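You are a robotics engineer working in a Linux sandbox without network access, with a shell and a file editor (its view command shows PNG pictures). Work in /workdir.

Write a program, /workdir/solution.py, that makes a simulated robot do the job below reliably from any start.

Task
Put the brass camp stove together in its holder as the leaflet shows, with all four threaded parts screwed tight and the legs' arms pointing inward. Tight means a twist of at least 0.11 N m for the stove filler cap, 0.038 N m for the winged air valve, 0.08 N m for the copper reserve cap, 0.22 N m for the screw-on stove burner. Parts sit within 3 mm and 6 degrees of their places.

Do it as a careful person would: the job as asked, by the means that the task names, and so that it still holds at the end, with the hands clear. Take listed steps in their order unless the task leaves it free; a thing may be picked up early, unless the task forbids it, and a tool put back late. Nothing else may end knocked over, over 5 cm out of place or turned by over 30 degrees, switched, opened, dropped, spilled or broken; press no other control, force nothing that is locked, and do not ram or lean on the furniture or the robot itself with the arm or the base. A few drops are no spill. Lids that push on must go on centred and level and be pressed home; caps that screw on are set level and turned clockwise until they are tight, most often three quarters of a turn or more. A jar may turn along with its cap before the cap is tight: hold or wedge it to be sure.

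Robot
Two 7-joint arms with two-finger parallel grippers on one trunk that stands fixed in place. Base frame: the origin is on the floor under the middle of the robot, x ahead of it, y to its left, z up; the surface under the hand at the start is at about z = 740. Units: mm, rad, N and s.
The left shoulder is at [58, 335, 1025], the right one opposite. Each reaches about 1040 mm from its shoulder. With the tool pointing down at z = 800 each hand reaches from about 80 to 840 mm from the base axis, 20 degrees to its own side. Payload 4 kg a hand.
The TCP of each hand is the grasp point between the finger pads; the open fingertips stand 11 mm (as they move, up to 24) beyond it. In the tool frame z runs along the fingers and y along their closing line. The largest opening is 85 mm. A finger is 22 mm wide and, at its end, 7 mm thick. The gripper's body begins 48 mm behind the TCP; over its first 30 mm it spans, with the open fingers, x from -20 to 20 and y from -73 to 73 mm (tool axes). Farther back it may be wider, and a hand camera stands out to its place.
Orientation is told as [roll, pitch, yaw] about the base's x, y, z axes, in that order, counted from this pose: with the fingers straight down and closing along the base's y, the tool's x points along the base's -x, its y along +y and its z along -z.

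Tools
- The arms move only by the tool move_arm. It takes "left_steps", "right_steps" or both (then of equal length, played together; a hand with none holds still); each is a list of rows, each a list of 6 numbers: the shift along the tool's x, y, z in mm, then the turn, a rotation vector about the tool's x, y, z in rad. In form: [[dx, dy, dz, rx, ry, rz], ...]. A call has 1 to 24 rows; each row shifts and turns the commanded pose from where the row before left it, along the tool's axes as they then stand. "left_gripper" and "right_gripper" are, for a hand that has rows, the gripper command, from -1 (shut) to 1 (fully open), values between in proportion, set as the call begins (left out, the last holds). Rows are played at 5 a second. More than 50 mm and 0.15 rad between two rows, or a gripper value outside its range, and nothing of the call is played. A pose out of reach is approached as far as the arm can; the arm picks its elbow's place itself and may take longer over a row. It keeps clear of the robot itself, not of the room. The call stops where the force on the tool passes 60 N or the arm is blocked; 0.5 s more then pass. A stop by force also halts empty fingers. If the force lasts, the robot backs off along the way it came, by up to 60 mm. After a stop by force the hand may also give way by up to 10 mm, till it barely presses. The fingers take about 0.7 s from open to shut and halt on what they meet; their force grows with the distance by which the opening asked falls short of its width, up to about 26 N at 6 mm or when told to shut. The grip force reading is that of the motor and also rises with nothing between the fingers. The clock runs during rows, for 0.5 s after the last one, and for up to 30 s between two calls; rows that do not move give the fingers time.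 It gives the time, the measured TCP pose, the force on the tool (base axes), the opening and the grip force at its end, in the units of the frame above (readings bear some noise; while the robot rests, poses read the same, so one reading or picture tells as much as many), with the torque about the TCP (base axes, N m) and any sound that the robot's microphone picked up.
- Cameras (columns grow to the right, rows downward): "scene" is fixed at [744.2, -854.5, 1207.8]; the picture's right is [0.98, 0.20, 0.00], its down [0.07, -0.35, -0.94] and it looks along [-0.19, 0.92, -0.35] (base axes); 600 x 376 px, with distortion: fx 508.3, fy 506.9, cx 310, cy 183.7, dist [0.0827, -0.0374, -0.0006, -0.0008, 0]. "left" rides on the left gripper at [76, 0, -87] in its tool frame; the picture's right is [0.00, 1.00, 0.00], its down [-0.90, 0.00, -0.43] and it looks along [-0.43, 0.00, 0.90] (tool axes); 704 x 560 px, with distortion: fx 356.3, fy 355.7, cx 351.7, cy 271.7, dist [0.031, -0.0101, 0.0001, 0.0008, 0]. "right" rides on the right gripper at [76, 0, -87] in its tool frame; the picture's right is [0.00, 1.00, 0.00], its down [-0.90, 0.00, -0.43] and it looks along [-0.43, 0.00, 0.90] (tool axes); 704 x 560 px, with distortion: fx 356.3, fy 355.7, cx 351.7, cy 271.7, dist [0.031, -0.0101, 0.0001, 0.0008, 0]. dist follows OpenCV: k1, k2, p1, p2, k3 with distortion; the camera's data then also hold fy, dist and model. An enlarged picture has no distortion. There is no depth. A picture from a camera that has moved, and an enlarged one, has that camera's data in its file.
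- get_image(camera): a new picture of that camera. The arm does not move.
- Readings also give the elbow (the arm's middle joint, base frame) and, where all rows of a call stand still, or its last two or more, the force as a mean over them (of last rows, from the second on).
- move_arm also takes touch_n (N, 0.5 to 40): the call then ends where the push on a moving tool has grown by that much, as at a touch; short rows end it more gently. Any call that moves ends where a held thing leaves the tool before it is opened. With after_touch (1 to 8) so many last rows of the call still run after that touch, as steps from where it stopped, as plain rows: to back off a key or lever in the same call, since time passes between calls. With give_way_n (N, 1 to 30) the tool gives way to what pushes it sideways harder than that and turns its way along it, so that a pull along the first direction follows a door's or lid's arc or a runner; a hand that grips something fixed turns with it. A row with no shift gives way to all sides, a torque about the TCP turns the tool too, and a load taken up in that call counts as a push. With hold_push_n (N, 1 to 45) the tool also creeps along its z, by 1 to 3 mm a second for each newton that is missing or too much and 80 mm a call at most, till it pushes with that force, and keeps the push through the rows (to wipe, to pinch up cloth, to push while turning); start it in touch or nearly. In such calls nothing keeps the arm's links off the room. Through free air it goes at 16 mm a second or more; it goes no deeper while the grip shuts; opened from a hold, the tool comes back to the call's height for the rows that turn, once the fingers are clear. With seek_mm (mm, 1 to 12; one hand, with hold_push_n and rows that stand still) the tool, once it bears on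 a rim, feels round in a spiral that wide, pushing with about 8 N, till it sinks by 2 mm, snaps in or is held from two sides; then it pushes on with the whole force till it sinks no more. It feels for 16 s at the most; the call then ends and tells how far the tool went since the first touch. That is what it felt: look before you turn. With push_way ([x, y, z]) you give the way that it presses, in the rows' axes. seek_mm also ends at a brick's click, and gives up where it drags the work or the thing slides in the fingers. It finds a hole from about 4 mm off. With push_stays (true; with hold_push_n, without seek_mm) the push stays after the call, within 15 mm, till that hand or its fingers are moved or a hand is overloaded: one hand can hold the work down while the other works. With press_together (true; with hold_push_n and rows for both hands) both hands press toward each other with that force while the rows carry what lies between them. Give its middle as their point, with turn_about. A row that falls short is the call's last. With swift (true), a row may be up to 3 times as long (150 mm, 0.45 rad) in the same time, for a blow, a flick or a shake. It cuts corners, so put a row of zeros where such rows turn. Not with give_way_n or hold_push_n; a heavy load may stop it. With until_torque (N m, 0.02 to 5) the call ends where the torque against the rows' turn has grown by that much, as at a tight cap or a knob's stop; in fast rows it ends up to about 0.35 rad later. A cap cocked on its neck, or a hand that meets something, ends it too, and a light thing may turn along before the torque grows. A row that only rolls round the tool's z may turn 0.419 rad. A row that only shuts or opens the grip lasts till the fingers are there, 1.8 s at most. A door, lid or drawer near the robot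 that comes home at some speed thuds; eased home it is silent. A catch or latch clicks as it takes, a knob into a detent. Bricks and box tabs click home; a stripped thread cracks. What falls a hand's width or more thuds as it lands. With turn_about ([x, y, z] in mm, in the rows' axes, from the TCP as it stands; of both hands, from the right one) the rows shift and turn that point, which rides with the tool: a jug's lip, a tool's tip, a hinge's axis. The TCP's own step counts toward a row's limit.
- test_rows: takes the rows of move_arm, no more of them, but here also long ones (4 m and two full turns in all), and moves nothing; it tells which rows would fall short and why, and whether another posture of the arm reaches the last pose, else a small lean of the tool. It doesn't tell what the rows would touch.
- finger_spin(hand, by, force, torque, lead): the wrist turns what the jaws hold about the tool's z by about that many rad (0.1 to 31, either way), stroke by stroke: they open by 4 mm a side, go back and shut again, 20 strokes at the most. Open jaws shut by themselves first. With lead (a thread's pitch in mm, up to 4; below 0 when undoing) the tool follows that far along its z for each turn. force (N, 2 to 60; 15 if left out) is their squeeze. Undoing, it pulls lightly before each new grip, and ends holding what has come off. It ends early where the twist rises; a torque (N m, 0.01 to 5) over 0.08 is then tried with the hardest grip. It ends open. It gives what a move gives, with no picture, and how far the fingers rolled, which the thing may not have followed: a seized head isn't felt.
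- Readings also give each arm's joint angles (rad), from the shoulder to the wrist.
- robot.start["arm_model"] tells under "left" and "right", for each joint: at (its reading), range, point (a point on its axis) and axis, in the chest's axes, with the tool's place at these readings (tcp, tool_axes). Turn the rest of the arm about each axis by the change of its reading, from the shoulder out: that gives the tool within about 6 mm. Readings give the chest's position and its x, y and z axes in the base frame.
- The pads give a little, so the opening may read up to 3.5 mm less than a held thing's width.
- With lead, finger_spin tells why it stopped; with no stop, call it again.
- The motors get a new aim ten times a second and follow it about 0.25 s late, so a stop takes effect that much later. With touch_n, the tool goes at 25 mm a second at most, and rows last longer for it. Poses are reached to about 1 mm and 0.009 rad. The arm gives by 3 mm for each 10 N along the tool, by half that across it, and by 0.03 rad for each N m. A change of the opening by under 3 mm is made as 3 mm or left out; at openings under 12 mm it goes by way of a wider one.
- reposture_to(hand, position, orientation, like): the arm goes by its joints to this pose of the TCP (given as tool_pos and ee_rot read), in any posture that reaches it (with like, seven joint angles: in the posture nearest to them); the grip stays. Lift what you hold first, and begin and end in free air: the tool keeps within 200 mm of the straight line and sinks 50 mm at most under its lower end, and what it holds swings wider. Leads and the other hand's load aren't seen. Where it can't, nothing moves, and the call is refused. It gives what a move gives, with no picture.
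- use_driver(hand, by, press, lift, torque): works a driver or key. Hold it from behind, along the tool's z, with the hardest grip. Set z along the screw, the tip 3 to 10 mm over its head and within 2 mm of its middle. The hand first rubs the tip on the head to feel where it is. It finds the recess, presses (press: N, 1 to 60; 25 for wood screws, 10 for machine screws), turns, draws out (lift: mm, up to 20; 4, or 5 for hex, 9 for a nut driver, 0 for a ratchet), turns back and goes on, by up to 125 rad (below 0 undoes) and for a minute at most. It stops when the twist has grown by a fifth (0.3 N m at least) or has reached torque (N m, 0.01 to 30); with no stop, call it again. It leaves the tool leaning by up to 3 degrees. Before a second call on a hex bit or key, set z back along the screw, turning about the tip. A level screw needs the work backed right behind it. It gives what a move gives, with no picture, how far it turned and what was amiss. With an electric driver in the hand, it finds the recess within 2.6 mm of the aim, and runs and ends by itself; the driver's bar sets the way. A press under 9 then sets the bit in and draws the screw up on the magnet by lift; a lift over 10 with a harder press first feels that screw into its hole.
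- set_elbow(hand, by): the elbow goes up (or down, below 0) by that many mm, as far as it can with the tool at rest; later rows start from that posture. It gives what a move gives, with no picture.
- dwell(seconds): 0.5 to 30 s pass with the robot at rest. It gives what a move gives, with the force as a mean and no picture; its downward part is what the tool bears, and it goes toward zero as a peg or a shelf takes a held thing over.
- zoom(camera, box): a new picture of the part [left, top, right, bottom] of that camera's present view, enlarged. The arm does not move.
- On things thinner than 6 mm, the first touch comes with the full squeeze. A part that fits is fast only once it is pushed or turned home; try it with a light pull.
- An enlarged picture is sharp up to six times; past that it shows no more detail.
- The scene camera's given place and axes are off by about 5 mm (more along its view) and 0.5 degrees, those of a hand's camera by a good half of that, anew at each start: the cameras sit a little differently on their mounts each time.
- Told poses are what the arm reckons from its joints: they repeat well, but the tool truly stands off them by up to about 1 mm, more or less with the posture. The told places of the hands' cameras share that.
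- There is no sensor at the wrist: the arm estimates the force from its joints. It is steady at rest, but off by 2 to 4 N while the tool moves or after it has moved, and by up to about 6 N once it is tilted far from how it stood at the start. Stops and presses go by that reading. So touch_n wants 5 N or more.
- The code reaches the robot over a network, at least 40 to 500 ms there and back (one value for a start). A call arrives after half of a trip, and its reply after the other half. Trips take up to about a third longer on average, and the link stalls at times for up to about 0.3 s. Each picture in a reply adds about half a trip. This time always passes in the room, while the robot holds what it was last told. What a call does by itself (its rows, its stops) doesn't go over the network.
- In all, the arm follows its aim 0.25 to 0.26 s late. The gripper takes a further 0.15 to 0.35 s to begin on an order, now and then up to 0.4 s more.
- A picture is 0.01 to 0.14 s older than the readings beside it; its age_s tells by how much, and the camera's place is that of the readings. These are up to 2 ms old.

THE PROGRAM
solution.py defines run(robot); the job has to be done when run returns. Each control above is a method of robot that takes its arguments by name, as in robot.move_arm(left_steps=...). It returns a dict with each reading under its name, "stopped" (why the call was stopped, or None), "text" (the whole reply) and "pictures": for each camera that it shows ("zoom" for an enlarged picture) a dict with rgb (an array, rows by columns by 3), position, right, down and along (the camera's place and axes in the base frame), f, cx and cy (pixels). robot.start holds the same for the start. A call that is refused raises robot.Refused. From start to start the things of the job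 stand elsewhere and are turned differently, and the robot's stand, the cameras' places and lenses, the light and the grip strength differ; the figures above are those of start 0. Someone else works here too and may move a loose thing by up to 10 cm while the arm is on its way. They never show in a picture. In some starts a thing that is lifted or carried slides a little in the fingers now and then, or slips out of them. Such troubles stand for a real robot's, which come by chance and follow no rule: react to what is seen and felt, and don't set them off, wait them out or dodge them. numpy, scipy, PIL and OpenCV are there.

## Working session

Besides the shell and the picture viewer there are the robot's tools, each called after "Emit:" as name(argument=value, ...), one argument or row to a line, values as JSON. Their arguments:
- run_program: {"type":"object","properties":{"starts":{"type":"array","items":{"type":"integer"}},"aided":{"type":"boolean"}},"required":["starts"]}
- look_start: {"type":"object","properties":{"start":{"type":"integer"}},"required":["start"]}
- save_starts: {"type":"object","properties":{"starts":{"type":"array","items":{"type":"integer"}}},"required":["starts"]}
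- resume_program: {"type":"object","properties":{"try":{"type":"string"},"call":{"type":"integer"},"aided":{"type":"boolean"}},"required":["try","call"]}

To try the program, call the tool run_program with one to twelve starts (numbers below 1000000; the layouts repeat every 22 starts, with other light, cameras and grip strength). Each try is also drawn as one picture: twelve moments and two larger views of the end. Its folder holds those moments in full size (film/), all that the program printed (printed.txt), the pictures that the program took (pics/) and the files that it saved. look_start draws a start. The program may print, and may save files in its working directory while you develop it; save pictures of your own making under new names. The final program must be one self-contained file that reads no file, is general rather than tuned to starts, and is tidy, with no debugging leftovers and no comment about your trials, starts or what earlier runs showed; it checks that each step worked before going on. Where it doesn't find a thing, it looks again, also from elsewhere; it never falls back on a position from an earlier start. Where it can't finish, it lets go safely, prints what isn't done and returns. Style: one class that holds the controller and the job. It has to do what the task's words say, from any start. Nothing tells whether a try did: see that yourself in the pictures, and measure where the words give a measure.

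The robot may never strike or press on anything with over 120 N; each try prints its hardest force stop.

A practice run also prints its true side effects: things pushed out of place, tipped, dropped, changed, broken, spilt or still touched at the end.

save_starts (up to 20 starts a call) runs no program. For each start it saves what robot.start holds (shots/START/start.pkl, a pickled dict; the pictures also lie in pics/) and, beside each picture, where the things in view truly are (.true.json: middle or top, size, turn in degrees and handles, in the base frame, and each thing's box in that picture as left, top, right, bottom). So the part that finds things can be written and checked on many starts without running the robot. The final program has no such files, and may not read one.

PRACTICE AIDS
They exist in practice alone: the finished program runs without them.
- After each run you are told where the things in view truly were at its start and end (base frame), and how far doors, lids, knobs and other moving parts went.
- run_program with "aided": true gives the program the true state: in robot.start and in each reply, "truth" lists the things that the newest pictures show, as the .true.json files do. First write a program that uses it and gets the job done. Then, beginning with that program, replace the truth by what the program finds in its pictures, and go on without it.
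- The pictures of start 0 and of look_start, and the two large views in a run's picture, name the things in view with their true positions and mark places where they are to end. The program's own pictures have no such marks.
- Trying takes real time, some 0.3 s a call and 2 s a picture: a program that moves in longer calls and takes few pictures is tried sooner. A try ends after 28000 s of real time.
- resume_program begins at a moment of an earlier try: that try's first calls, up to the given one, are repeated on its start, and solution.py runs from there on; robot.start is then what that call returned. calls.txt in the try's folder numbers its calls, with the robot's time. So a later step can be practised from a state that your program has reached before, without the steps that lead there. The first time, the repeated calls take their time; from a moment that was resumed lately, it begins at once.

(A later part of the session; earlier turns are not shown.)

```bash
cd /workdir; for r in runs/025_*; do echo $r; awk '/== windshield/{f=1} /== leg/{f=0} /== pot ring/{f=1} f' $r/log.txt | grep -E "plan|held|let go|misfit|touch" | grep -v review | cut -c12-125 | sed 's/the force.*//; s/ tip .*//'| sed 's/found . \[[^]]*\]//' | tr '\n' '|' | sed 's/  */ /g; s/| plan/\n plan/g' ; echo; done
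```

```text
runs/025_start11
 plan r seat 0 cost 14 w 25 gap 6 lean 1/0| held [-0.9 -0.1 1.2] [ 0.2 -1.3 0. ] 0.69 259| touch=5 [638.8 -80. 845.8] F [-0.6 -0.5 1.9] Mz 0.23 gap 25.2 r7 | let go at [ -0.2 -44.8 71. ]| tilt 1.1 misfit [2.3 3.9 1.1 0. ] [2, 0.6, 0.65, 0.96]| tilt 1.8 misfit [1.5 0.5 1.8 0. ] [2, 0.64, 0.7, 0.95]
 plan r seat 0 cost 14 w 23 gap 6 lean 1/0| held [ 0.3 0. -1. ] [-0.2 -1.2 -0. ] 0.71 219| touch=5 [659.8 -5.2 843.2] F [-0.8 -0.1 5. ] Mz -0.07 gap 22.9 | let go at [-38.7 23.3 69.4]| tilt 1.1 misfit [0.6 4.2 1.1 0. ] [2, 0.75, 0.81, 0.77]| tilt 0.8 misfit [0.7 0.8 0.8 0. ] [2, 0.7, 0.76, 0.75]
 plan r [ 695.4 -207.6 762.3] 114 cost 124 w 13 gap 3 lean 10/9
 plan l [ 539.4 -111.6 750.3] 114 cost 138 w 13 gap 3 lean 5/4| held [0.4 0.4 0.5] [ 0.2 3.2 -1.3] 0.69 142| touch=5 [ 539.7 -111.3 772.9] F [-0.6 0.4 0.5] Mz 0.06 gap 12.6 r10 | let go at [ -47.2 -137.4 1.8]
 plan r [ 692.5 -216.4 756.8] 8 cost 94 w 25 gap 6 lean 54/52
 plan r [ 693.6 -218.2 756.8] 8 cost 90 w 25 gap 6 lean 44/63| held [-0.1 -0.1 1.1] [-0.1 4. 0.5] 0.70 135| touch=5 [ 690.2 -238.4 774.1] F [-1.4 -3.2 4.6] Mz 0.22 gap 24.8 | let go at [ 137.1 -101.9 6.2]
 plan r seat 0 cost 21 w 25 gap 6 lean 1/0| held [-0.9 0.1 1.1] [-0.1 -2.9 0.3] 0.74 277| touch=5 [637.3 -79.9 867.6] F [0.6 0.1 4.9] Mz 0.15 gap 24.8 r6 | let go at [ 0. -45.6 85.2]| tilt 0.4 misfit [1. 2.8 0.4 0. ] [2, 0.59, 0.66, 0.95]| tilt 2.7 misfit [ 0.8 -0.3 2.7 0. ] [2, 0.59, 0.65, 0.91]
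 plan r seat 0 cost 15 w 48 gap 6 lean 1/0| held [ 0.2 -0. 0. ] [ 0.5 -0.2 0. ] 0.62 595| touch=5 [669.6 -50. 850.1] F [-0.9 0.4 3.6] Mz 0.07 gap 48.1 r12 | let go at [-0.2 0.9 78. ]| tilt 0.1 misfit [ 1.3 -0.5 0.1 0. ] [3, 0.5, 0.54, 0.94, 'unsure']
 plan r [ 585. -157. 740.] 0 cost 40 w 38 gap 6 lean 41/30| held [-0.4 0.1 0.9] [ 0. -0.1 0.3] 0.84 299| touch=5 [ 594. -166.2 795.3] F [-2.6 0. 2.6] Mz -0.02 gap 38.1 r9 | let go at [ 16.4 -135.7 -8.2]
 plan r seat 0 cost 16 w 38 gap 6 lean 0/0| held [-0.1 -0.2 0.5] [ 0.1 -0.3 2.2] 0.60 478| touch=5 [670.1 -48.8 888.6] F [ 2. -0.3 4.1] Mz -0.13 gap 38.1 | let go at [ 0.5 0.7 87.5]| tilt 0.5 misfit [0.7 6.8 0.5 0. ] [2, 0.71, 0.77, 0.93]| tilt 1.8 misfit [1.1 0.1 1.8 0. ] [2, 0.57, 0.62, 0.92]
 plan r seat 0 cost 21 w 20 gap 6 lean 5/5| held [-0.6 -0.1 1.2] [-0.3 -0.8 -0.1] 0.63 202| touch=5 [668.3 -50.5 902.9] F [-0.8 -0.9 5.5] Mz 0.16 gap 20.0 | let go at [ 0.4 0.2 120.3]| tilt 1.5 misfit [ 0.2 -0.4 1.5 0. ] [2, 0.5, 0.54, 0.88]
 plan r seat 0 cost 12 w 30 gap 6 lean 1/0| held [ 0.2 -0. 0.8] [ 0.2 1.9 -0. ] 0.70 309| touch=5 [670.6 -50.1 901.4] F [-0.5 -0.7 3. ] Mz 0.17 gap 28.9 r13 | let go at [ -0.1 0.7 120.8]| tilt 1.1 misfit [ 0.2 -0.7 1.1 0. ] [2, 0.62, 0.69, 0.73]
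 plan r seat 0 cost 18 w 58 gap 6 lean 19/0| held [ 0.1 -0.2 0.5] [ 0.3 -0.2 0. ] 0.66 391| touch=5 [670.5 -49.1 876.1] F [-0.1 -0.8 3.5] Mz 0.24 gap 58.5 r22 | let go at [ 0. 1.3 65.9]| tilt 0.6 misfit [ 0.6 -0.8 0.6 0. ] [2, 0.53, 0.6, 0.59]
 plan l seat 0 cost 18 w 28 gap 6 lean 0/0| held [ 0.3 -0.5 0. ] [-0.7 -0.3 -0.5] 0.71 651| touch=5 [656.9 -1.5 927.5] F [ 0.9 -0.1 2.8] Mz 0.23 gap 28.1 | let go at [ 0.1 -0.8 159.4]| tilt 0.5 misfit [ 0.7 -0.5 0.5 0.3] [2, 0.65, 0.71, 0.91]|
runs/025_start15
 plan l seat 0 cost 64 w 25 gap 6 lean 30/30| held [-0.5 -0.1 1.1] [0.1 0. 0.2] 0.64 182| touch=5 [600.4 21.7 851.1] F [-1.9 0.1 -1.3] Mz 0.02 gap 25.2 r6 | let go at [ 0.4 -44.9 73.7]| tilt 2.5 misfit [0.5 3. 2.5 0. ] [2, 0.75, 0.81, 0.95]| tilt 1.4 misfit [ 0.4 -0.4 1.4 0. ] [2, 0.74, 0.81, 0.96]
 plan l seat 0 cost 39 w 23 gap 6 lean 15/15| held [ 0.5 -0. -0.3] [-0. 0.2 -0. ] 0.79 245| touch=5 [624.4 105.3 846.1] F [ 0.6 -1.2 3. ] Mz -0.04 gap 22.8 r8 | let go at [-39.7 22.8 70.1]| tilt 1.0 misfit [0.4 3.6 1. 0. ] [2, 0.79, 0.87, 0.79]| tilt 0.7 misfit [0.7 0.4 0.7 0. ] [2, 0.75, 0.81, 0.76]
 plan l [441.7 192. 758.4] 22 cost 97 w 25 gap 3 lean 25/67| touch=5 [693.3 177.7 766.5] F [-0.9 0.5 1.1] Mz 0.05 gap 30.0 r7 | held [-0. 0. -0.1] [-0. 1.4 0. ] 0.70 140| touch=5 [433.3 207.7 772. ] F [ 0.1 -2. 5.9] Mz -0.22 gap 24.8 | let go at [-233.2 -42.2 7.8]
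 plan l seat 0 cost 19 w 25 gap 6 lean 1/0| held [-1.2 0.1 1.2] [-0.3 -3.3 1.4] 0.53 214| touch=5 [595.5 24.6 862.8] F [-0.4 -0.6 0. ] Mz 0.11 gap 24.8 r6 | hold_=8 seek_=3 [594.3 24.3 857.6] F [1.1 0. 1.7] Mz -0.01 gap 24.8 r3 it sank and bears again, ince the firs| touch=5 [594.5 24.2 857.7] F [ 0.4 -0.1 -2.3] Mz 0.0 gap 24.8 | let go at [ -1. -45.9 82.6]| tilt 1.8 misfit [0.3 2.2 1.8 0. ] [2, 0.6, 0.67, 0.94]| tilt 1.0 misfit [ 0.2 -0.8 1. 0. ] [2, 0.59, 0.65, 0.95]
 plan l seat 0 cost 12 w 48 gap 6 lean 1/0| held [0. 0. 1.5] [ 1. 1.2 -0.1] 0.51 495| touch=5 [634.5 57.1 850.6] F [-0.5 -0.7 2.3] Mz 0.24 gap 47.6 r12 | let go at [-0.6 0.2 77.4]| tilt 0.5 misfit [ 1. -0.7 0.5 0. ] [2, 0.66, 0.72, 0.95]
 plan r [ 563.5 -101.2 740.4] 2 cost 50 w 38 gap 6 lean 1/68| held [-0.5 -0. 0. ] [ 0.1 -0. 0.1] 0.72 268| touch=5 [ 564.1 -114.3 787.1] F [-1.4 0.4 0.7] Mz -0.23 gap 38.0 r10 | let go at [ 60.3 -161.7 -8.1]
 plan r seat 0 cost 20 w 38 gap 6 lean 0/0| held [-0.4 -0.1 0.1] [-0. 0.2 0.9] 0.68 567| touch=5 [635.7 56. 888.3] F [-1.3 -1.2 1. ] Mz -0.03 gap 38.0 r6 | let go at [ 0. -0.2 87.5]| tilt 0.3 misfit [0.4 6.8 0.3 0. ] [2, 0.65, 0.7, 0.93]| tilt 0.3 misfit [ 0.1 -0.4 0.3 0. ] [2, 0.67, 0.73, 0.92]
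 plan r seat 0 cost 17 w 20 gap 6 lean 0/0| held [-0. 0.1 0.9] [-0.2 0.8 0. ] 0.74 217| touch=5 [635.6 53.2 901.5] F [-2.2 1.5 4.1] Mz 0.12 gap 20.0 | let go at [ 0.6 -0.2 119.9]| tilt 1.3 misfit [ 0.4 -1. 1.3 0. ] [2, 0.73, 0.8, 0.89]
 plan r seat 0 cost 28 w 30 gap 6 lean 10/10| held [ 0.1 -0. -0.1] [0.1 0.6 0.1] 0.79 305| touch=5 [633.3 54.2 900.6] F [-1.8 -0.1 2.7] Mz 0.06 gap 29.2 | let go at [ 0.2 -0.2 120.1]| tilt 0.9 misfit [ 0.7 -0.1 0.9 0. ] [2, 0.71, 0.78, 0.71]
 plan l seat 0 cost 12 w 58 gap 6 lean 18/0| held [-0.2 0.5 0.9] [-0.6 0. 0. ] 0.59 392| touch=5 [636.7 56.4 876.5] F [-0.7 -1. 3. ] Mz 0.14 gap 58.0 | let go at [ 1. 1.1 66. ]| tilt 0.2 misfit [ 1.1 -0.6 0.2 0. ] [3, 0.62, 0.66, 0.71]
 plan l seat 0 cost 14 w 28 gap 6 lean 0/0| held [-0.6 -0.7 0.2] [ 0.5 -0.9 0.1] 0.65 569| touch=5 [600.1 19.3 927.5] F [ 0.1 -1.6 -1.5] Mz 0.28 gap 27.9 r10 | let go at [ -0.8 -0.2 158.1]| tilt 0.7 misfit [ 1.6 -1. 0.7 0. ] [2, 0.62, 0.68, 0.87]|
runs/025_start16
 plan r seat 0 cost 23 w 25 gap 6 lean 5/5| held [-0.5 0. 0.3] [ 0.2 -0.8 0.1] 0.81 217| touch=5 [532.9 22.4 846.6] F [ 0.8 -1.9 0.1] Mz 0.12 gap 25.2 r6 | let go at [ -0.1 -44.9 71.5]| tilt 0.7 misfit [0.2 3.3 0.7 0. ] [2, 0.75, 0.81, 0.95]| tilt 1.0 misfit [0.1 0.2 1. 0. ] [2, 0.74, 0.81, 0.95]
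 plan r seat 0 cost 19 w 23 gap 6 lean 1/0| held [-0.3 -0. 0.3] [ 0.1 -1.2 0. ] 0.78 208| touch=5 [553. 98.3 851.7] F [ 2. -1.7 0.9] Mz -0.13 gap 22.9 r6 | hold_=8 seek_=3 [551.8 97.1 845.8] F [2.3 1.2 1. ] Mz -0.06 gap 22.9 r3 it sank and bears again, ince the firs| touch=5 [552.1 97.6 845.6] F [-1.2 -1.3 1.8] Mz -0.04 gap 22.9 | let go at [-38.8 21.3 68.9]| tilt 0.4 misfit [0.1 3.3 0.4 0. ] [2, 0.74, 0.8, 0.82]| tilt 0.7 misfit [ 0.2 -0.1 0.7 0. ] [2, 0.72, 0.78, 0.85]
 plan l [ 527.8 -102.9 750.3] 114 cost 107 w 25 gap 6 lean 5/4| touch=5 [688.4 130.8 764.4] F [1.7 0.3 3.4] Mz 0.12 gap 36.7 r7 | held [-0.4 0. 0.9] [-0. -1.1 -0.2] 0.82 176| touch=5 [ 530.8 -118.6 765.7] F [0. 2. 5.6] Mz 0.16 gap 24.8 | let go at [ 86.2 -137.9 1.1]
 plan r [ 600.1 -136.1 756.8] 8 cost 88 w 25 gap 6 lean 55/52| touch=5 [ 531.9 -126.1 762.4] F [ 2. -0.8 0.1] Mz 0.31 gap 36.7 r8 | held [-0.1 -0. 0.9] [ 0.1 -3.3 -0.4] 0.62 173| touch=5 [ 580.8 -136.3 776.3] F [ 3.2 -1.4 3.8] Mz 0.06 gap 24.8 | let go at [ 160.9 -110.7 6.2]
 plan r seat 0 cost 14 w 25 gap 6 lean 3/0| held [-1.4 0. 1. ] [ 0. -2.5 -0. ] 0.68 159| touch=5 [533.4 22.4 867.4] F [ 0.9 -3.3 4. ] Mz 0.11 gap 24.8 | let go at [ 0.9 -45.8 84.4]| tilt 0.6 misfit [0.1 2.6 0.6 0. ] [2, 0.65, 0.72, 0.94]| tilt 1.4 misfit [ 0.6 -0.3 1.4 0. ] [2, 0.55, 0.61, 0.95]
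 plan r seat 0 cost 15 w 48 gap 6 lean 1/0| held [0.1 0. 0.8] [-0.2 -0.6 -0. ] 0.64 481| touch=5 [565.7 55.3 850.5] F [ 1.6 -1.7 1.6] Mz 0.08 gap 48.4 r11 | let go at [ 0.4 -0.2 78. ]| tilt 0.1 misfit [ 0.4 -0.4 0.1 0. ] [2, 0.69, 0.75, 0.9]
 plan r [ 517.3 -112.1 740. ] 0 cost 44 w 38 gap 6 lean 6/65| held [-0.5 0.3 -0.3] [ 0. -0.2 -0.5] 0.76 252| touch=5 [ 526.2 -123.4 785.7] F [ 2.3 -0.9 1. ] Mz 0.38 gap 38.0 r10 | let go at [ 85.4 -152. -8.9]
 plan r seat 0 cost 16 w 38 gap 6 lean 0/0| held [-0.1 0.4 0.6] [-0.5 0.1 0.2] 0.65 520| touch=5 [565.2 56.1 888. ] F [4.6 0.2 2.4] Mz 0.19 gap 38.0 | let go at [ 0.3 0.1 87.4]| tilt 0.2 misfit [0.1 6.8 0.2 0. ] [2, 0.68, 0.74, 0.91]| tilt 0.1 misfit [ 0.1 -0.4 0.1 0. ] [2, 0.68, 0.74, 0.91]
 plan r seat 0 cost 12 w 20 gap 6 lean 1/0| held [-0.4 -0. 1.2] [ 0.1 1.2 -0. ] 0.66 205| touch=5 [566.2 58.2 901.7] F [0.4 0. 2.3] Mz 0.19 gap 20.3 | let go at [ -0.1 0.3 119.9]| tilt 1.2 misfit [ 0.9 -0.2 1.2 0. ] [2, 0.72, 0.79, 0.88]
 plan r seat 0 cost 12 w 30 gap 6 lean 29/0| held [-1. 0.1 1. ] [ 0. -1.1 0. ] 0.71 319| touch=5 [565.5 56.8 900.1] F [ 1.6 -0.8 4.1] Mz 0.19 gap 28.8 | let go at [ 0.2 -0. 120.4]| tilt 0.7 misfit [ 0.7 -0.4 0.7 0. ] [2, 0.68, 0.76, 0.81]
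 plan r seat 0 cost 15 w 58 gap 6 lean 0/0
 plan r seat 0 cost 33 w 58 gap 6 lean 5/5| held [-0.7 0. 0.8] [ 0. -0.8 0. ] 0.66 458| touch=5 [561. 48.5 889.3] F [ 1.4 -1.6 1.8] Mz 0.17 gap 57.6 r22 | let go at [-0.4 0.1 65.6]| tilt 0.1 misfit [ 0.2 -0.5 0.1 0. ] [2, 0.64, 0.83, 0.49]
 plan l seat 0 cost 13 w 28 gap 6 lean 0/0| held [-0.5 0.5 0.5] [-0.3 0.4 0.3] 0.62 595| touch=5 [553.2 105.8 928.6] F [ 0.2 -0.2 0.1] Mz -0.02 gap 28.1 r10 | let go at [ -0.2 0.9 158.7]| tilt 0.5 misfit [ 2.1 -0.9 0.5 0.2] [2, 0.65, 0.71, 0.83]|
runs/025_start17
 plan r seat 0 cost 17 w 25 gap 6 lean 0/0| held [ 0. -0. -0.1] [ 0.2 -0.7 0. ] 0.82 207| touch=5 [491.8 -9.3 845.7] F [0. 0.6 1.9] Mz 0.08 gap 25.6 r7 | let go at [ -0.6 -44.9 72.3]| tilt 0.2 misfit [0.3 4. 0.2 0. ] [2, 0.76, 0.83, 0.96]| tilt 0.4 misfit [0.4 0.3 0.4 0. ] [2, 0.75, 0.82, 0.96]
 plan r seat 0 cost 14 w 23 gap 6 lean 1/0| held [ 0.2 -0. 0.1] [ 0.1 0.3 -0. ] 0.73 231| touch=5 [563.2 28.7 845. ] F [-0.4 0.5 2.8] Mz 0.02 gap 22.3 r8 | let go at [-39. 22.4 69.5]| tilt 0.7 misfit [0.3 4. 0.7 0. ] [2, 0.74, 0.81, 0.79]| tilt 0.6 misfit [0.4 0.3 0.6 0. ] [2, 0.75, 0.81, 0.81]
 plan r [ 454.2 -188.7 756.8] 8 cost 70 w 25 gap 6 lean 54/52| touch=5 [ 366.6 -186. 775.3] F [ 0.2 -0.6 -1.8] Mz -0.31 gap 36.7 r7 | held [ 0.2 -0.1 -0.2] [ 0.1 0.3 -0.6] 0.67 178| touch=5 [ 438.8 -175.4 776. ] F [2.2 3. 1.9] Mz -0.14 gap 24.8 r12 | let go at [178.6 -85.1 7.1]
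 plan r seat 0 cost 14 w 25 gap 6 lean 0/0| held [-0.3 0.1 -0. ] [-0.1 -0. 0.4] 0.67 279| touch=5 [494.8 -9.5 870.8] F [-0.2 -0.1 -0.1] Mz -0.02 gap 24.8 r5 | hold_=8 seek_=3 [493.8 -10.7 865.4] F [2.3 1. 0.7] Mz -0.02 gap 24.8 r3 it sank and bears again, ince the firs| touch=5 [493.9 -10.2 865.5] F [ 3.1 -0.2 -0.2] Mz -0.11 gap 24.8 | let go at [ 1.2 -45. 83.6]| tilt 0.7 misfit [0.2 3.5 0.7 0. ] [2, 0.63, 0.71, 0.92]| tilt 0.9 misfit [0.2 0.6 0.9 0. ] [2, 0.61, 0.68, 0.94]
 plan r seat 0 cost 13 w 48 gap 6 lean 1/0| held [-0.2 -0. 0.4] [-0.1 -0.1 -0. ] 0.65 479| touch=5 [539.8 -9.8 850.9] F [0. 0.8 2. ] Mz 0.06 gap 48.2 r12 | let go at [-0.2 -0.2 78.4]| tilt 0.2 misfit [ 0.5 -0. 0.2 0. ] [2, 0.63, 0.68, 0.93]
 plan r [371.7 -81.8 740. ] 0 cost 38 w 38 gap 6 lean 33/40| held [ 1.1 0.2 -0.2] [-0.1 0. 0.5] 0.85 294| touch=5 [379.8 -85.3 791.3] F [-1.7 -0.4 1.2] Mz -0.09 gap 38.2 r9 | let go at [ 74.5 -167. -8.5]
 plan r seat 0 cost 16 w 38 gap 6 lean 0/0| held [ 0.2 -0.2 0. ] [ 0.2 0.3 -0.2] 0.70 480| touch=5 [540.3 -10. 889. ] F [-0.8 0.8 2. ] Mz 0.12 gap 38.2 r6 | let go at [-0. 0.2 88.2]| tilt 0.2 misfit [0.2 7.2 0.2 0. ] [2, 0.68, 0.74, 0.89]| tilt 0.0 misfit [0.1 0. 0. 0. ] [2, 0.71, 0.77, 0.95]
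 plan r seat 0 cost 13 w 20 gap 6 lean 2/0| held [ 0.1 -0.1 0.3] [ 0.4 1.7 -0. ] 0.75 211| touch=5 [540.7 -10.4 902.4] F [0.7 0.3 2.9] Mz 0.03 gap 20.5 r11 | let go at [ 0. 0.1 120.9]| tilt 0.1 misfit [0.6 0. 0.1 0. ] [2, 0.74, 0.8, 0.85]
 plan r seat 0 cost 12 w 30 gap 6 lean 0/0| held [-0.3 -0.1 0.6] [ 0.2 -0.7 0. ] 0.68 336| touch=5 [539.6 -10.5 901.8] F [-0.2 1.6 2.7] Mz 0.19 gap 29.2 r12 | let go at [ 0.3 -0.2 120.8]| tilt 0.7 misfit [ 0.6 -0.1 0.7 0. ] [2, 0.7, 0.78, 0.74]
 plan r seat 0 cost 14 w 58 gap 6 lean 0/0| held [-0.1 0.2 0.6] [-0.2 0.1 0. ] 0.68 422| touch=5 [540.3 -10.9 876.6] F [-1.3 -0.3 4.7] Mz 0.07 gap 58.0 | let go at [ 1.1 0.2 65.4]| tilt 0.1 misfit [0.9 0.3 0.1 0. ] [2, 0.71, 0.91, 0.5]
 plan l seat 0 cost 13 w 28 gap 6 lean 0/0| held [-0.4 0.4 -0.3] [-0.5 0. -0.1] 0.68 545| touch=5 [566. 32.6 928.2] F [-1.4 2.4 -0.2] Mz 0.04 gap 28.1 | let go at [ -0.1 0.3 158.6]| tilt 0.2 misfit [ 0.5 -1.6 0.2 0.1] [2, 0.66, 0.72, 0.78]|
runs/025_start18
 plan l seat 0 cost 14 w 25 gap 6 lean 0/0| held [-0.6 -0. 0.3] [ 0.2 -1.7 0. ] 0.66 259| touch=5 [534.2 94.9 845.2] F [-0.2 1.3 0.8] Mz -0.03 gap 25.2 r6 | let go at [ -0.6 -44.5 71. ]| tilt 0.9 misfit [0.4 3.9 0.9 0. ] [2, 0.75, 0.82, 0.96]| tilt 0.6 misfit [ 0.2 -0.2 0.6 0. ] [2, 0.75, 0.82, 0.95]
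 plan l seat 0 cost 13 w 23 gap 6 lean 0/0| held [ 0. -0.1 -0.4] [ 0.1 0.4 -0. ] 0.70 226| touch=5 [555.9 169.7 850.9] F [ 0. 0.4 -0.8] Mz 0.0 gap 22.3 r5 | hold_=8 seek_=3 [555.3 169.5 845. ] F [-1.8 1.2 -0.2] Mz -0.03 gap 22.3 r3 it sank and bears again, ince the f| touch=5 [555.2 169.6 845. ] F [-2.4 0.3 3.3] Mz -0.07 gap 22.3 | let go at [-38.9 22.4 69.7]| tilt 0.5 misfit [0.2 4.1 0.5 0. ] [2, 0.72, 0.78, 0.77]| tilt 0.5 misfit [0.6 0.9 0.5 0. ] [2, 0.75, 0.82, 0.84]
 plan l [599.1 -49.5 762.3] 114 cost 106 w 25 gap 6 lean 1/1| touch=5 [710.4 216.2 763.9] F [-1. 0.2 0.3] Mz -0.03 gap 36.0 r10 | held [0. 0.2 0.1] [ 0.1 -4.2 -0.5] 0.60 142| touch=5 [587.3 -54.3 777.6] F [-0.6 1.1 0.8] Mz -0.13 gap 24.8 r11 | let go at [ 149.4 -100.7 13.3]
 plan l [588.9 -52.7 756.8] 8 cost 77 w 25 gap 6 lean 59/48| touch=5 [574.2 -59.3 773.6] F [ 2.7 -0.4 -0.4] Mz 0.16 gap 37.2 r8 | held [-0.3 0. 1. ] [ 0.1 -1.1 -0.4] 0.75 137| touch=5 [569.9 -53. 777.1] F [2.3 1.9 1.2] Mz -0.16 gap 24.8 r12 | let go at [ 145.1 -109.7 7. ]
 plan l seat 0 cost 14 w 25 gap 6 lean 2/0| held [-0.8 -0.2 1. ] [ 0. -4. 0.3] 0.57 276| touch=5 [533.3 96.7 871.3] F [0.8 1.9 0.7] Mz 0.04 gap 24.8 r5 | hold_=8 seek_=3 [532.8 96.5 864.3] F [ 7.8 -4.1 8.2] Mz 0.07 gap 24.8 since the first touch: [-1.3, 0.6, -6.| touch=5 [533.3 96.7 864.2] F [ 8.2 -2.1 5.8] Mz -0.03 gap 24.8 | let go at [ -1.2 -44.5 80.8]| tilt 1.8 misfit [0.2 2.5 1.8 0. ] [2, 0.52, 0.57, 0.95]| tilt 2.8 misfit [ 0.3 -0.7 2.8 0. ] [2, 0.55, 0.61, 0.95]
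 plan l seat 0 cost 13 w 48 gap 6 lean 1/0| held [-0.4 -0. 0.4] [ 0.4 -0.3 0. ] 0.58 506| touch=5 [565.8 126.9 851. ] F [0. 1. 0.1] Mz -0.11 gap 48.4 r12 | let go at [-0.2 0.7 78.3]| tilt 0.8 misfit [ 1. -0.4 0.8 0. ] [2, 0.66, 0.72, 0.92]
 plan l [494. -5.4 740. ] 0 cost 45 w 38 gap 6 lean 33/40| held [-0.4 -0. -0.5] [ 0. -0.1 0. ] 0.78 169| touch=5 [487.6 -9.8 790.4] F [-0.1 -0.5 -2.9] Mz 0.11 gap 37.6 r12 | let go at [ 43.7 -143.6 -9. ]
 plan l seat 0 cost 16 w 38 gap 6 lean 0/0| held [0.2 0.4 0.1] [-0.5 0.2 -0.4] 0.61 466| touch=5 [566.3 126.7 889.2] F [ 0.9 -0.4 1.4] Mz 0.14 gap 37.9 r6 | let go at [ 0.3 -0.2 88.3]| tilt 0.1 misfit [0.3 7. 0.1 0. ] [2, 0.67, 0.73, 0.93]| tilt 0.2 misfit [ 0.2 -0.3 0.2 0. ] [2, 0.67, 0.73, 0.95]
< truncated lines 64-109 >
...0.9]
 plan l seat 0 cost 40 w 20 gap 6 lean 15/15| held [-0.5 -0. 0.9] [-0.1 0.6 -0.1] 0.74 185| touch=5 [673.4 21.5 903.3] F [-3.2 0.4 2.7] Mz -0.12 gap 20.5 | let go at [ -0.1 0.3 119.8]| tilt 1.0 misfit [ 0.8 -0.5 1. 0. ] [2, 0.66, 0.72, 0.88]
 plan l seat 0 cost 20 w 30 gap 6 lean 1/0| held [-0.8 0. 1. ] [0.1 0.1 0. ] 0.75 317| touch=5 [666.7 19.2 901.7] F [-1.8 1.1 0.9] Mz -0.11 gap 28.8 r13 | let go at [ -0.4 -0. 120.5]| tilt 0.5 misfit [ 0.6 -0.7 0.5 0. ] [2, 0.66, 0.74, 0.73]
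 plan l seat 0 cost 17 w 58 gap 6 lean 0/0| held [-0.3 -0.1 0.8] [ 0.1 0.1 -0. ] 0.68 403| touch=5 [670.6 21.4 876.4] F [-0.9 0.7 1.2] Mz -0.14 gap 57.6 r22 | let go at [-0.3 -0.6 65.9]| tilt 0.2 misfit [ 0.4 -0.6 0.2 0. ] [2, 0.64, 0.91, 0.44]
 plan l seat 0 cost 14 w 28 gap 6 lean 0/0| held [ 0.1 -0.6 0.3] [-0.6 -0. 0.2] 0.67 653| touch=5 [658.5 69.9 926.8] F [-1.5 0.7 -1.6] Mz -0.13 gap 28.2 r10 | let go at [ 1.1 0.5 158.9]| tilt 0.5 misfit [ 1.1 -0.7 0.5 0.4] [2, 0.67, 0.73, 0.82]|
runs/025_start28
 plan l seat 0 cost 15 w 25 gap 6 lean 0/0| held [-1. -0. 0.7] [ 0. -0.5 -0. ] 0.76 304| touch=5 [569.9 59.8 849.1] F [ 0.2 -0.7 -1. ] Mz -0.01 gap 25.6 r6 | hold_=8 seek_=3 [567.6 59. 844.5] F [0.3 0.9 0.8] Mz -0.06 gap 25.6 r3 it sank and bears again, ince the firs| touch=5 [569. 59.2 844.7] F [-0.9 2.5 -0.7] Mz 0.04 gap 25.6 | let go at [ -0.9 -45.6 69.5]| tilt 0.9 misfit [0.2 3.6 0.9 0. ] [2, 0.77, 0.84, 0.96]| tilt 1.3 misfit [0.1 0.1 1.3 0. ] [2, 0.76, 0.83, 0.95]
 plan l seat 0 cost 21 w 23 gap 6 lean 5/5| held [-0.6 -0.1 0. ] [ 0.2 -0.5 0.1] 0.79 198| touch=5 [588.3 135.5 845.2] F [-0.7 -1.1 0.3] Mz 0.05 gap 22.5 r7 | let go at [-39.2 22.5 69.4]| tilt 0.8 misfit [0.2 4.2 0.8 0. ] [2, 0.8, 0.87, 0.78]| tilt 0.6 misfit [0.4 0.5 0.6 0. ] [2, 0.78, 0.85, 0.78]
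 plan l [551.2 -78. 750.3] 114 cost 106 w 25 gap 6 lean 1/1| touch=5 [566.6 -43.6 763.9] F [-1. -0.1 0.4] Mz 0.02 gap 36.8 r7 | held [-0.5 0. 0.5] [ 0. 2.4 -0.1] 0.67 142| touch=5 [554.2 -93.4 764.8] F [-1.2 0.4 -0.2] Mz 0.15 gap 24.8 r10 | let go at [ 87.4 -155.1 1.8]
 plan r [550.4 -86.3 741.7] 15 cost 87 w 25 gap 6 lean 59/40| touch=5 [ 555.9 -106.3 761.6] F [-1. -0.3 3. ] Mz -0.32 gap 36.8 r7 | held [-0.6 0.1 1.1] [-0. -3.2 0.2] 0.76 117| touch=5 [534.8 -80.1 768.8] F [-4. 1.4 0.7] Mz -0.05 gap 24.8 r10 | let go at [ 91.6 -161.3 -6.5]
 plan r seat 0 cost 14 w 25 gap 6 lean 0/0| held [ 0.3 -0. -0.1] [ 0.2 -0. 0.1] 0.74 233| touch=5 [568.8 60.8 866.3] F [-1.3 -0.9 2.7] Mz 0.01 gap 24.8 | let go at [ 0. -45.1 85.1]| tilt 2.2 misfit [0.1 2.8 2.2 0. ] [2, 0.49, 0.55, 0.96]| tilt 1.8 misfit [ 0.4 -0.2 1.8 0. ] [2, 0.51, 0.57, 0.94]
 plan r seat 0 cost 14 w 48 gap 6 lean 1/0| held [-0.4 0. 0.6] [ 0.4 -0.2 0. ] 0.63 451| touch=5 [602.5 92.9 849.5] F [-1.6 0.5 -0.4] Mz 0.05 gap 46.8 r12 | let go at [ 0.9 0.9 77.8]| tilt 1.1 misfit [ 1.1 -0.3 1.1 0. ] [2, 0.61, 0.66, 0.92]
 plan l [553.5 -87. 740. ] 0 cost 50 w 38 gap 6 lean 45/65| held [ 0.4 0. -0.2] [-0. 0.1 0. ] 0.75 261| touch=5 [539.7 -91.7 786.4] F [0.2 1.5 0.4] Mz -0.14 gap 38.0 r10 | let go at [ 93.6 -161.2 -8.4]
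 plan l seat 0 cost 16 w 38 gap 6 lean 0/0| held [ 0. -0. 0.1] [ 0. 0.2 -0.4] 0.68 468| touch=5 [601.1 92.5 889.3] F [-0.6 -0.6 -0.5] Mz 0.01 gap 38.0 r6 | let go at [-0.1 -0.6 88. ]| tilt 0.4 misfit [0.3 7. 0.4 0. ] [2, 0.68, 0.74, 0.92]| tilt 0.2 misfit [ 0.2 -0.3 0.2 0. ] [2, 0.66, 0.72, 0.95]
 plan r seat 0 cost 45 w 20 gap 6 lean 16/15| held [-0.3 -0.1 0.7] [0.3 0.4 0.3] 0.70 175| touch=5 [604.8 93.8 904.3] F [-2.8 -0.9 2.5] Mz -0.05 gap 20.4 r11 | let go at [ -0.9 -0.2 120.6]| tilt 1.9 misfit [0.5 0.3 1.9 0. ] [2, 0.76, 0.82, 0.88]
 plan r seat 0 cost 21 w 30 gap 6 lean 5/5| held [-0.9 0. 3.1] [ 0.1 -0.1 0. ] 0.69 297| touch=5 [599.5 91.1 904.4] F [-5.2 -1.7 4.3] Mz -0.07 gap 28.8 | let go at [ -0.3 -0.7 120.9]| tilt 1.0 misfit [0.2 0.3 1. 0. ] [2, 0.68, 0.75, 0.68]
 plan l seat 0 cost 16 w 58 gap 6 lean 0/0| held [-0. 0. 0.7] [-0. 0.1 -0. ] 0.70 412| touch=5 [601.2 91.2 880.3] F [-0.7 0.9 1. ] Mz 0.09 gap 57.5 r22 | let go at [ 0.6 -0.3 65.7]| tilt 0.1 misfit [ 1.2 -0.4 0.1 0. ] [2, 0.66, 0.76, 0.58]
 plan l seat 0 cost 13 w 28 gap 6 lean 0/0| held [-0.4 -0.6 0.8] [ 0.1 -0.6 0. ] 0.64 628| touch=5 [565.7 57.2 928.4] F [-1.8 0.5 -1.4] Mz 0.02 gap 27.9 r10 | let go at [ -0.6 0.4 158.2]| tilt 0.5 misfit [ 0.6 -0.6 0.5 0. ] [2, 0.7, 0.76, 0.94]|
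runs/025_start35
 plan r seat 0 cost 14 w 25 gap 6 lean 1/0
 plan r seat 0 cost 18 w 25 gap 6 lean 1/0| held [-0.6 0.1 0.9] [-0.3 0.1 -0. ] 0.68 236| touch=5 [533.1 26.4 850.4] F [-0.4 -1.5 0.2] Mz -0.28 gap 25.5 r5 | hold_=8 seek_=3 [530.4 24.1 845.3] F [4.2 0.1 8.5] Mz -0.25 gap 25.5 ince the first touch: [-2.1, -2.0, -1.3]| touch=5 [531.4 25.6 844.9] F [ 4. -1.1 9. ] Mz -0.13 gap 25.5 | let go at [ -0.3 -45.7 69.3]| tilt 0.9 misfit [0.4 2.8 0.9 0. ] [2, 0.81, 0.88, 0.96]| tilt 1.6 misfit [ 0.2 -0.6 1.6 0. ] [2, 0.77, 0.84, 0.94]
 plan r seat 0 cost 14 w 23 gap 6 lean 1/0| held [-0.2 0.1 -0.3] [ 0.2 -0.7 0. ] 0.78 205| touch=5 [554.1 100. 844.7] F [ 0.6 -1.6 0.7] Mz 0.01 gap 22.9 r7 | let go at [-39. 22.8 70. ]| tilt 0.6 misfit [0.5 4.3 0.6 0. ] [2, 0.74, 0.81, 0.84]| tilt 0.1 misfit [0.5 0.6 0.1 0. ] [2, 0.76, 0.83, 0.74]| tilt 0.7 misfit [0.5 0.6 0.7 0. ] [2, 0.66, 0.72, 0.77]
 plan r [ 483. -102. 746.4] 23 cost 90 w 25 gap 6 lean 29/63| touch=5 [ 500.9 -211.5 766.1] F [-1.8 0.6 -1.5] Mz -0.07 gap 36.5 r7 | held [-0.2 0. 0.7] [-0.1 0.1 0.3] 0.72 138| touch=5 [ 492.4 -117.4 761.8] F [-2.6 1.4 0.2] Mz -0.16 gap 24.9 | let go at [ 57.4 -170. -5.2]
 plan r seat 0 cost 14 w 25 gap 6 lean 1/0| held [-0.5 -0.1 1. ] [ 0.1 -0.3 -0.2] 0.58 246| touch=5 [532.9 24.7 866.8] F [-0.7 -1.2 0.1] Mz 0.07 gap 24.9 r5 | let go at [ 0.5 -45.7 84.4]| tilt 0.4 misfit [0.1 2.3 0.4 0. ] [2, 0.58, 0.65, 0.93]| tilt 0.6 misfit [ 0.2 -0.8 0.6 0. ] [2, 0.61, 0.68, 0.95]
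 plan r seat 0 cost 19 w 48 gap 6 lean 1/0| held [-1. 0. 1.1] [ 0.3 0.4 -0. ] 0.57 535| touch=5 [566.7 63.4 850.1] F [-1.7 -0.9 2.7] Mz 0.04 gap 48.4 | let go at [ 0.4 -0.1 77.6]| tilt 1.0 misfit [ 0.9 -0.4 1. 0. ] [2, 0.64, 0.7, 0.91]
 plan r [469. -64.5 740.4] 2 cost 69 w 38 gap 6 lean 28/68| held [-0.4 0.5 -1.1] [ 0.1 0.7 -0.8] 0.72 268| touch=5 [470.7 -77.9 786.2] F [-2.9 -0.7 -1.5] Mz -0.32 gap 37.7 r11 | let go at [ 18.3 -154.2 -8.2]
 plan r seat 0 cost 16 w 38 gap 6 lean 0/0| held [-0.3 -0.4 0.4] [0.6 0.2 0.1] 0.74 515| touch=5 [565. 57.2 889. ] F [-1.3 -1. 3.2] Mz -0.05 gap 38.0 | let go at [ 0.2 -0. 88. ]| tilt 0.3 misfit [0.3 7. 0.3 0. ] [2, 0.71, 0.77, 0.91]| tilt 0.4 misfit [ 0.2 -0.1 0.4 0. ] [2, 0.66, 0.71, 0.93]
 plan r seat 0 cost 13 w 20 gap 6 lean 1/0| held [-0.4 0. 0.7] [ 0.1 -0.3 -0. ] 0.75 208| touch=5 [563.9 57.6 902.4] F [-1. -2.3 3.6] Mz -0.02 gap 20.0 | let go at [ -0.5 -0.4 120.7]| tilt 1.0 misfit [0.4 0.1 1. 0. ] [2, 0.77, 0.84, 0.86]
 plan r seat 0 cost 30 w 30 gap 6 lean 23/5| held [-0.2 0. 1.1] [-0. 2.4 -0. ] 0.73 350| touch=5 [563.9 67. 900.6] F [-3.1 -3.6 3. ] Mz 0.02 gap 29.3 | let go at [ 0.3 0.4 120.8]| tilt 0.3 misfit [0.9 0.1 0.3 0. ] [2, 0.69, 0.76, 0.7]
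 plan r seat 0 cost 13 w 58 gap 6 lean 13/0| held [-0.2 -0. 0.4] [ 0.1 0. -0. ] 0.78 418| touch=5 [565.3 56.4 875.6] F [ 1.7 -0.4 0.7] Mz -0.08 gap 57.1 r22 | let go at [ 0.3 -0.3 66.4]| tilt 0.1 misfit [ 0.7 -0.6 0.1 0. ] [2, 0.66, 0.87, 0.48]
 plan l seat 0 cost 14 w 28 gap 6 lean 1/0| held [-0.1 0.6 -0.1] [-0.6 -0.9 0.2] 0.75 596| touch=5 [613.7 43.9 928.4] F [ 0.7 -0.7 4.3] Mz 0.16 gap 28.1 | let go at [ 0.7 -0.2 159.4]| tilt 1.0 misfit [ 2. -0.4 1. 0.1] [2, 0.51, 0.56, 0.81]|
runs/025_start36
 plan r seat 0 cost 47 w 25 gap 6 lean 20/20| held [-0. 0. 0.2] [ 0.1 -0.7 0.1] 0.73 263| touch=5 [570. -86.6 848.2] F [ 0.8 -2.4 1. ] Mz 0.27 gap 25.2 r6 | let go at [ 0.2 -44.4 71.5]| tilt 0.2 misfit [0.1 3.4 0.2 0. ] [2, 0.79, 0.86, 0.95]| tilt 0.7 misfit [ 0.1 -0.2 0.7 0. ] [2, 0.55, 0.6, 0.96]
 plan r [ 436.2 -102.1 746.3] 34 cost 80 w 23 gap 6 lean 1/56| held [0.2 0.2 0.2] [ 0. -0.4 -0.4] 0.85 146| touch=5 [ 443.1 -114.1 763.1] F [ 0.6 -3.3 1. ] Mz 0.05 gap 22.4 r12 | let go at [ -78.9 -154.4 -3.5]
 plan r seat 0 cost 15 w 23 gap 6 lean 2/0| held [-0.8 0.2 0.2] [-0.1 -2.2 -0. ] 0.76 237| touch=5 [590.6 -6.4 845.4] F [-0.3 -2.3 2.3] Mz 0.07 gap 22.8 r8 | let go at [-39.2 22.8 69.9]| tilt 0.4 misfit [0.6 3.9 0.4 0. ] [2, 0.66, 0.72, 0.75]| tilt 0.4 misfit [0.6 0.4 0.4 0. ] [2, 0.71, 0.78, 0.69]
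 plan r [ 673.9 -182.6 756.8] 8 cost 77 w 25 gap 6 lean 44/63| touch=5 [ 518.3 -162. 764.5] F [ 0.1 -1.3 3.9] Mz 0.06 gap 36.4 r6 | held [-0.4 0.1 0.5] [-0.1 1.2 0.2] 0.73 136| touch=5 [ 670.7 -202.9 773.3] F [ 0.8 -2.5 3. ] Mz 0.14 gap 24.8 r12 | let go at [145.5 -41.8 5.6]
 plan r seat 0 cost 13 w 25 gap 6 lean 2/0| held [-0.3 0.1 -0.1] [ 0.1 -0.7 0.1] 0.63 229| touch=5 [569.3 -81.3 867. ] F [-0.6 -2.2 5.2] Mz 0.33 gap 24.8 | let go at [ -0.3 -45.2 85.3]| tilt 1.1 misfit [0.2 2.8 1.1 0. ] [2, 0.51, 0.58, 0.94]| tilt 0.7 misfit [ 0.2 -0.2 0.7 0. ] [2, 0.57, 0.64, 0.95]
 plan r seat 0 cost 14 w 48 gap 6 lean 1/0| held [-0.5 0.1 0.9] [ 0.3 -0.6 0. ] 0.58 485| touch=5 [601.8 -49. 864.9] F [ 0.5 -0.5 0.3] Mz -0.08 gap 48.4 r5 | hold_=8 seek_=3 [603. -49.1 848.4] F [-1.6 1.6 6.9] Mz 0.0 gap 48.4 since the first touch: [0.9, 0.0, -2.5| touch=5 [602.8 -49.7 848.4] F [-0.8 0.8 7.4] Mz 0.12 gap 48.4 | let go at [ 1.3 0.6 75.2]| tilt 1.1 misfit [ 0.5 -0.4 1.1 0. ] [2, 0.71, 0.78, 0.93]
 plan r [ 494.4 -158.8 740. ] 0 cost 37 w 38 gap 6 lean 36/35| held [-0.1 0. -0.8] [ 0. -0.3 0.1] 0.78 172| touch=5 [ 501.3 -167.9 789.2] F [-0.7 -3.6 1.6] Mz 0.02 gap 38.0 r11 | let go at [ -0.3 -152.7 -9.4]
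 plan r seat 0 cost 16 w 38 gap 6 lean 0/0| held [-0.5 -0. 0.3] [ 0.2 -0.1 0.2] 0.69 560| touch=5 [602. -50.5 888.3] F [0.9 0.3 2.6] Mz 0.18 gap 38.0 r7 | let go at [ 0.6 -0.3 87.7]| tilt 0.1 misfit [0.2 6.9 0.1 0. ] [2, 0.67, 0.73, 0.93]| tilt 0.1 misfit [ 0.2 -0.3 0.1 0. ] [2, 0.71, 0.77, 0.95]
 plan r seat 0 cost 17 w 20 gap 6 lean 4/0| held [-0.6 0.2 1. ] [ 0. -2.5 0. ] 0.64 224| touch=5 [602.6 -44.2 902.2] F [-0.4 -1.6 4.8] Mz 0.17 gap 20.4 | let go at [ 0.4 -0.5 120.5]| tilt 0.2 misfit [ 0.3 -0.2 0.2 0. ] [2, 0.74, 0.8, 0.89]
 plan r seat 0 cost 15 w 30 gap 6 lean 2/0| held [-0.5 0.2 0.8] [-0.2 -0.4 -0. ] 0.72 295| touch=5 [595.2 -52.7 905.5] F [ 0.7 -1. 3.2] Mz 0.18 gap 29.2 r12 | hold_=8 seek_=3 [593.7 -52.1 900.7] F [-1.5 -3.1 9. ] Mz 0.16 gap 29.2 since the first touch: [-1.4, 0.4, -0.| touch=5 [593.4 -52.6 900.9] F [ 0.1 -1.1 1.4] Mz 0.07 gap 29.2 r2 | let go at [ -0.9 -1.2 120.3]| tilt 0.5 misfit [ 1.2 -0.3 0.5 0. ] [2, 0.65, 0.71, 0.72]
 plan r seat 0 cost 14 w 58 gap 6 lean 0/0| held [-0. 0.2 0.5] [-0.1 0. 0. ] 0.67 378| touch=5 [601.9 -50.8 875.5] F [-0.4 -1.4 4.2] Mz 0.21 gap 58.0 r22 | let go at [ 1.6 0.1 66.2]| tilt 0.1 misfit [ 1.5 -0.3 0.1 0. ] [2, 0.65, 0.72, 0.6]
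 plan r seat 0 cost 14 w 28 gap 6 lean 0/0| held [ 0.5 0.6 -0.4] [ 0.3 -0.2 -0. ] 0.69 652| touch=5 [587.3 -0.8 927.9] F [-0.7 0.3 0.2] Mz 0.3 gap 28.0 r10 | let go at [ -0. -0.6 159.9]| tilt 0.5 misfit [ 0.2 -0.4 0.5 0.5] [2, 0.6, 0.66, 0.89]|
runs/025_start7
 plan l seat 0 cost 50 w 25 gap 6 lean 20/20| held [-0.5 -0.1 1. ] [-0.3 -0.5 -0.4] 0.66 310| touch=5 [672.6 28.5 852.2] F [-1.6 0.3 2. ] Mz 0.06 gap 25.6 r5 | hold_=8 seek_=3 [670.3 28.6 847.7] F [ 0.6 -0.4 1.4] Mz 0.03 gap 25.2 r3 it sank and bears again, since the f| touch=5 [671.8 27.9 847.6] F [-1.9 1.8 2.7] Mz 0.25 gap 25.2 | let go at [ -0.5 -45.8 69.8]| tilt 0.6 misfit [1. 3.3 0.6 0. ] [2, 0.76, 0.84, 0.96]| tilt 0.3 misfit [ 0.2 -0.4 0.3 0. ] [2, 0.76, 0.83, 0.96]
 plan r [588.3 -77.2 742.2] 11 cost 47 w 23 gap 6 lean 47/34| held [ 0.5 -0. 0.3] [-0. 1. -0.1] 0.81 97| touch=5 [590.2 -80.2 773.2] F [ 0.4 -2.2 4.5] Mz 0.06 gap 22.8 | let go at [ 10.8 -178.2 -7. ]
 plan l seat 0 cost 21 w 23 gap 6 lean 1/0| held [ 0.1 -0.1 -0.3] [ 0.3 0.7 -0. ] 0.77 185| touch=5 [695. 100.2 844.7] F [-1.8 -0.2 1.9] Mz 0.07 gap 22.8 r7 | let go at [-39.5 22.6 70.2]| tilt 0.4 misfit [0.3 4. 0.4 0. ] [2, 0.73, 0.79, 0.79]| tilt 0.2 misfit [ 0.4 -0.3 0.2 0. ] [2, 0.78, 0.84, 0.77]
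 plan r [585. -77. 745.7] 15 cost 79 w 25 gap 6 lean 39/60| touch=5 [ 697.7 -255.2 765.9] F [-1.9 1.1 1.4] Mz 0.29 gap 37.6 r8 | touch=5 [ 697.7 -254.9 767.2] F [0.2 1.4 1.5] Mz 0.13 gap 24.8 r11 | let go at [ 233.1 -236.7 2. ]
 plan r [584.4 -75.3 745.7] 15 cost 97 w 25 gap 6 lean 49/50| touch=5 [ 696.8 -251.3 764.7] F [-1.5 0.9 3.2] Mz 0.21 gap 34.8 r7 | held [-0.3 -0. 0.9] [ 0. 1.8 -0.1] 0.72 178| touch=5 [565. -74.8 764.3] F [ 0.5 -0.3 2.2] Mz 0.19 gap 24.8 | let go at [ 7.9 -179.3 -6.1]
 plan l seat 0 cost 22 w 25 gap 6 lean 2/0| held [-0.1 -0.1 1.3] [ 0.2 0.9 -0.2] 0.57 161| touch=5 [674.3 24.8 868.6] F [ 0.1 0.4 -1.8] Mz 0.06 gap 24.8 r6 | let go at [ 0.3 -44.5 86.7]| tilt 1.1 misfit [0.1 2.3 1.1 0. ] [2, 0.54, 0.6, 0.94]| tilt 0.9 misfit [ 0.9 -0.5 0.9 0. ] [2, 0.48, 0.54, 0.92]
 plan l seat 0 cost 15 w 48 gap 6 lean 1/0| held [-0.9 -0. 1.3] [-0.2 -1.1 -0. ] 0.54 492| touch=5 [707.2 55.9 850.3] F [-0.2 -1.2 2.2] Mz 0.17 gap 47.2 r12 | let go at [ 0.4 0.5 77.4]| tilt 2.0 misfit [ 0.8 -0.4 2. 0. ] [2, 0.66, 0.73, 0.94]
 plan r [ 622.9 -100.7 740. ] 0 cost 36 w 38 gap 6 lean 36/35| held [ 0.2 0. -1. ] [-0. -0.3 -0. ] 0.77 172| touch=5 [ 623.6 -108.5 788.8] F [ 1.5 0. -0.2] Mz 0.19 gap 38.0 r11 | let go at [ 51.1 -169.5 -9.6]
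 plan l seat 0 cost 32 w 38 gap 6 lean 5/5| held [ 0.4 -0.4 0.3] [0.5 1. 0.2] 0.56 478| touch=5 [706.1 55.8 890. ] F [ 1.7 -0.1 3.2] Mz 0.12 gap 37.6 | let go at [ 0.4 0.5 88.2]| tilt 0.5 misfit [0.2 7. 0.5 0. ] [2, 0.7, 0.76, 0.91]| tilt 0.2 misfit [ 0.2 -0.5 0.2 0. ] [2, 0.69, 0.75, 0.93]
 plan r seat 0 cost 31 w 20 gap 6 lean 10/10| held [ 0.3 -0.1 1. ] [0.1 2.1 0.1] 0.65 174| touch=5 [703.8 53.8 902.7] F [-0.6 -0.4 2.7] Mz 0.06 gap 20.0 | let go at [ 0.2 0.2 120.4]| tilt 1.4 misfit [0.4 0. 1.4 0. ] [2, 0.73, 0.79, 0.88]
 plan l [572.9 -64.9 742.9] 11 cost 53 w 30 gap 6 lean 51/39| held [ 0.3 0.6 -0.6] [-0.3 -0.8 -1.2] 0.79 196| touch=5 [561.2 -71.1 771.7] F [ 0.7 -1.7 1.1] Mz 0.23 gap 29.2 r11 | let go at [ -7.7 -180.9 -6.6]
 plan l seat 0 cost 19 w 30 gap 6 lean 5/5
 plan r seat 0 cost 30 w 30 gap 6 lean 9/10| held [-0.3 -0.2 1.2] [0.4 1.8 0.2] 0.74 289| touch=5 [705.9 54.6 901.6] F [-1.8 -0.3 2.9] Mz 0.05 gap 28.8 | let go at [ 0.3 0.4 120.3]| tilt 0.5 misfit [ 0.9 -0.7 0.5 0. ] [2, 0.72, 0.79, 0.76]
 plan l seat 0 cost 22 w 58 gap 6 lean 5/5| held [-0.2 0.1 1.3] [-0.1 -0.9 -0.1] 0.64 431| touch=5 [705.8 56.9 876.1] F [-0.7 0. 2.8] Mz 0.04 gap 57.6 r22 | let go at [ 0.3 0.1 65.5]| tilt 0.3 misfit [ 0.5 -1.1 0.3 0. ] [2, 0.6, 0.67, 0.65]
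 plan l seat 0 cost 16 w 28 gap 6 lean 0/0| held [-0.4 0.5 1.1] [ 1. -0.3 0.2] 0.65 639| touch=5 [694.3 105.5 927.2] F [ 0.1 -1. 0.2] Mz -0.02 gap 28.0 | let go at [ 0.1 -0.6 158.6]| tilt 0.7 misfit [ 0.6 -1.1 0.7 0.5] [2, 0.65, 0.71, 0.86]|
```

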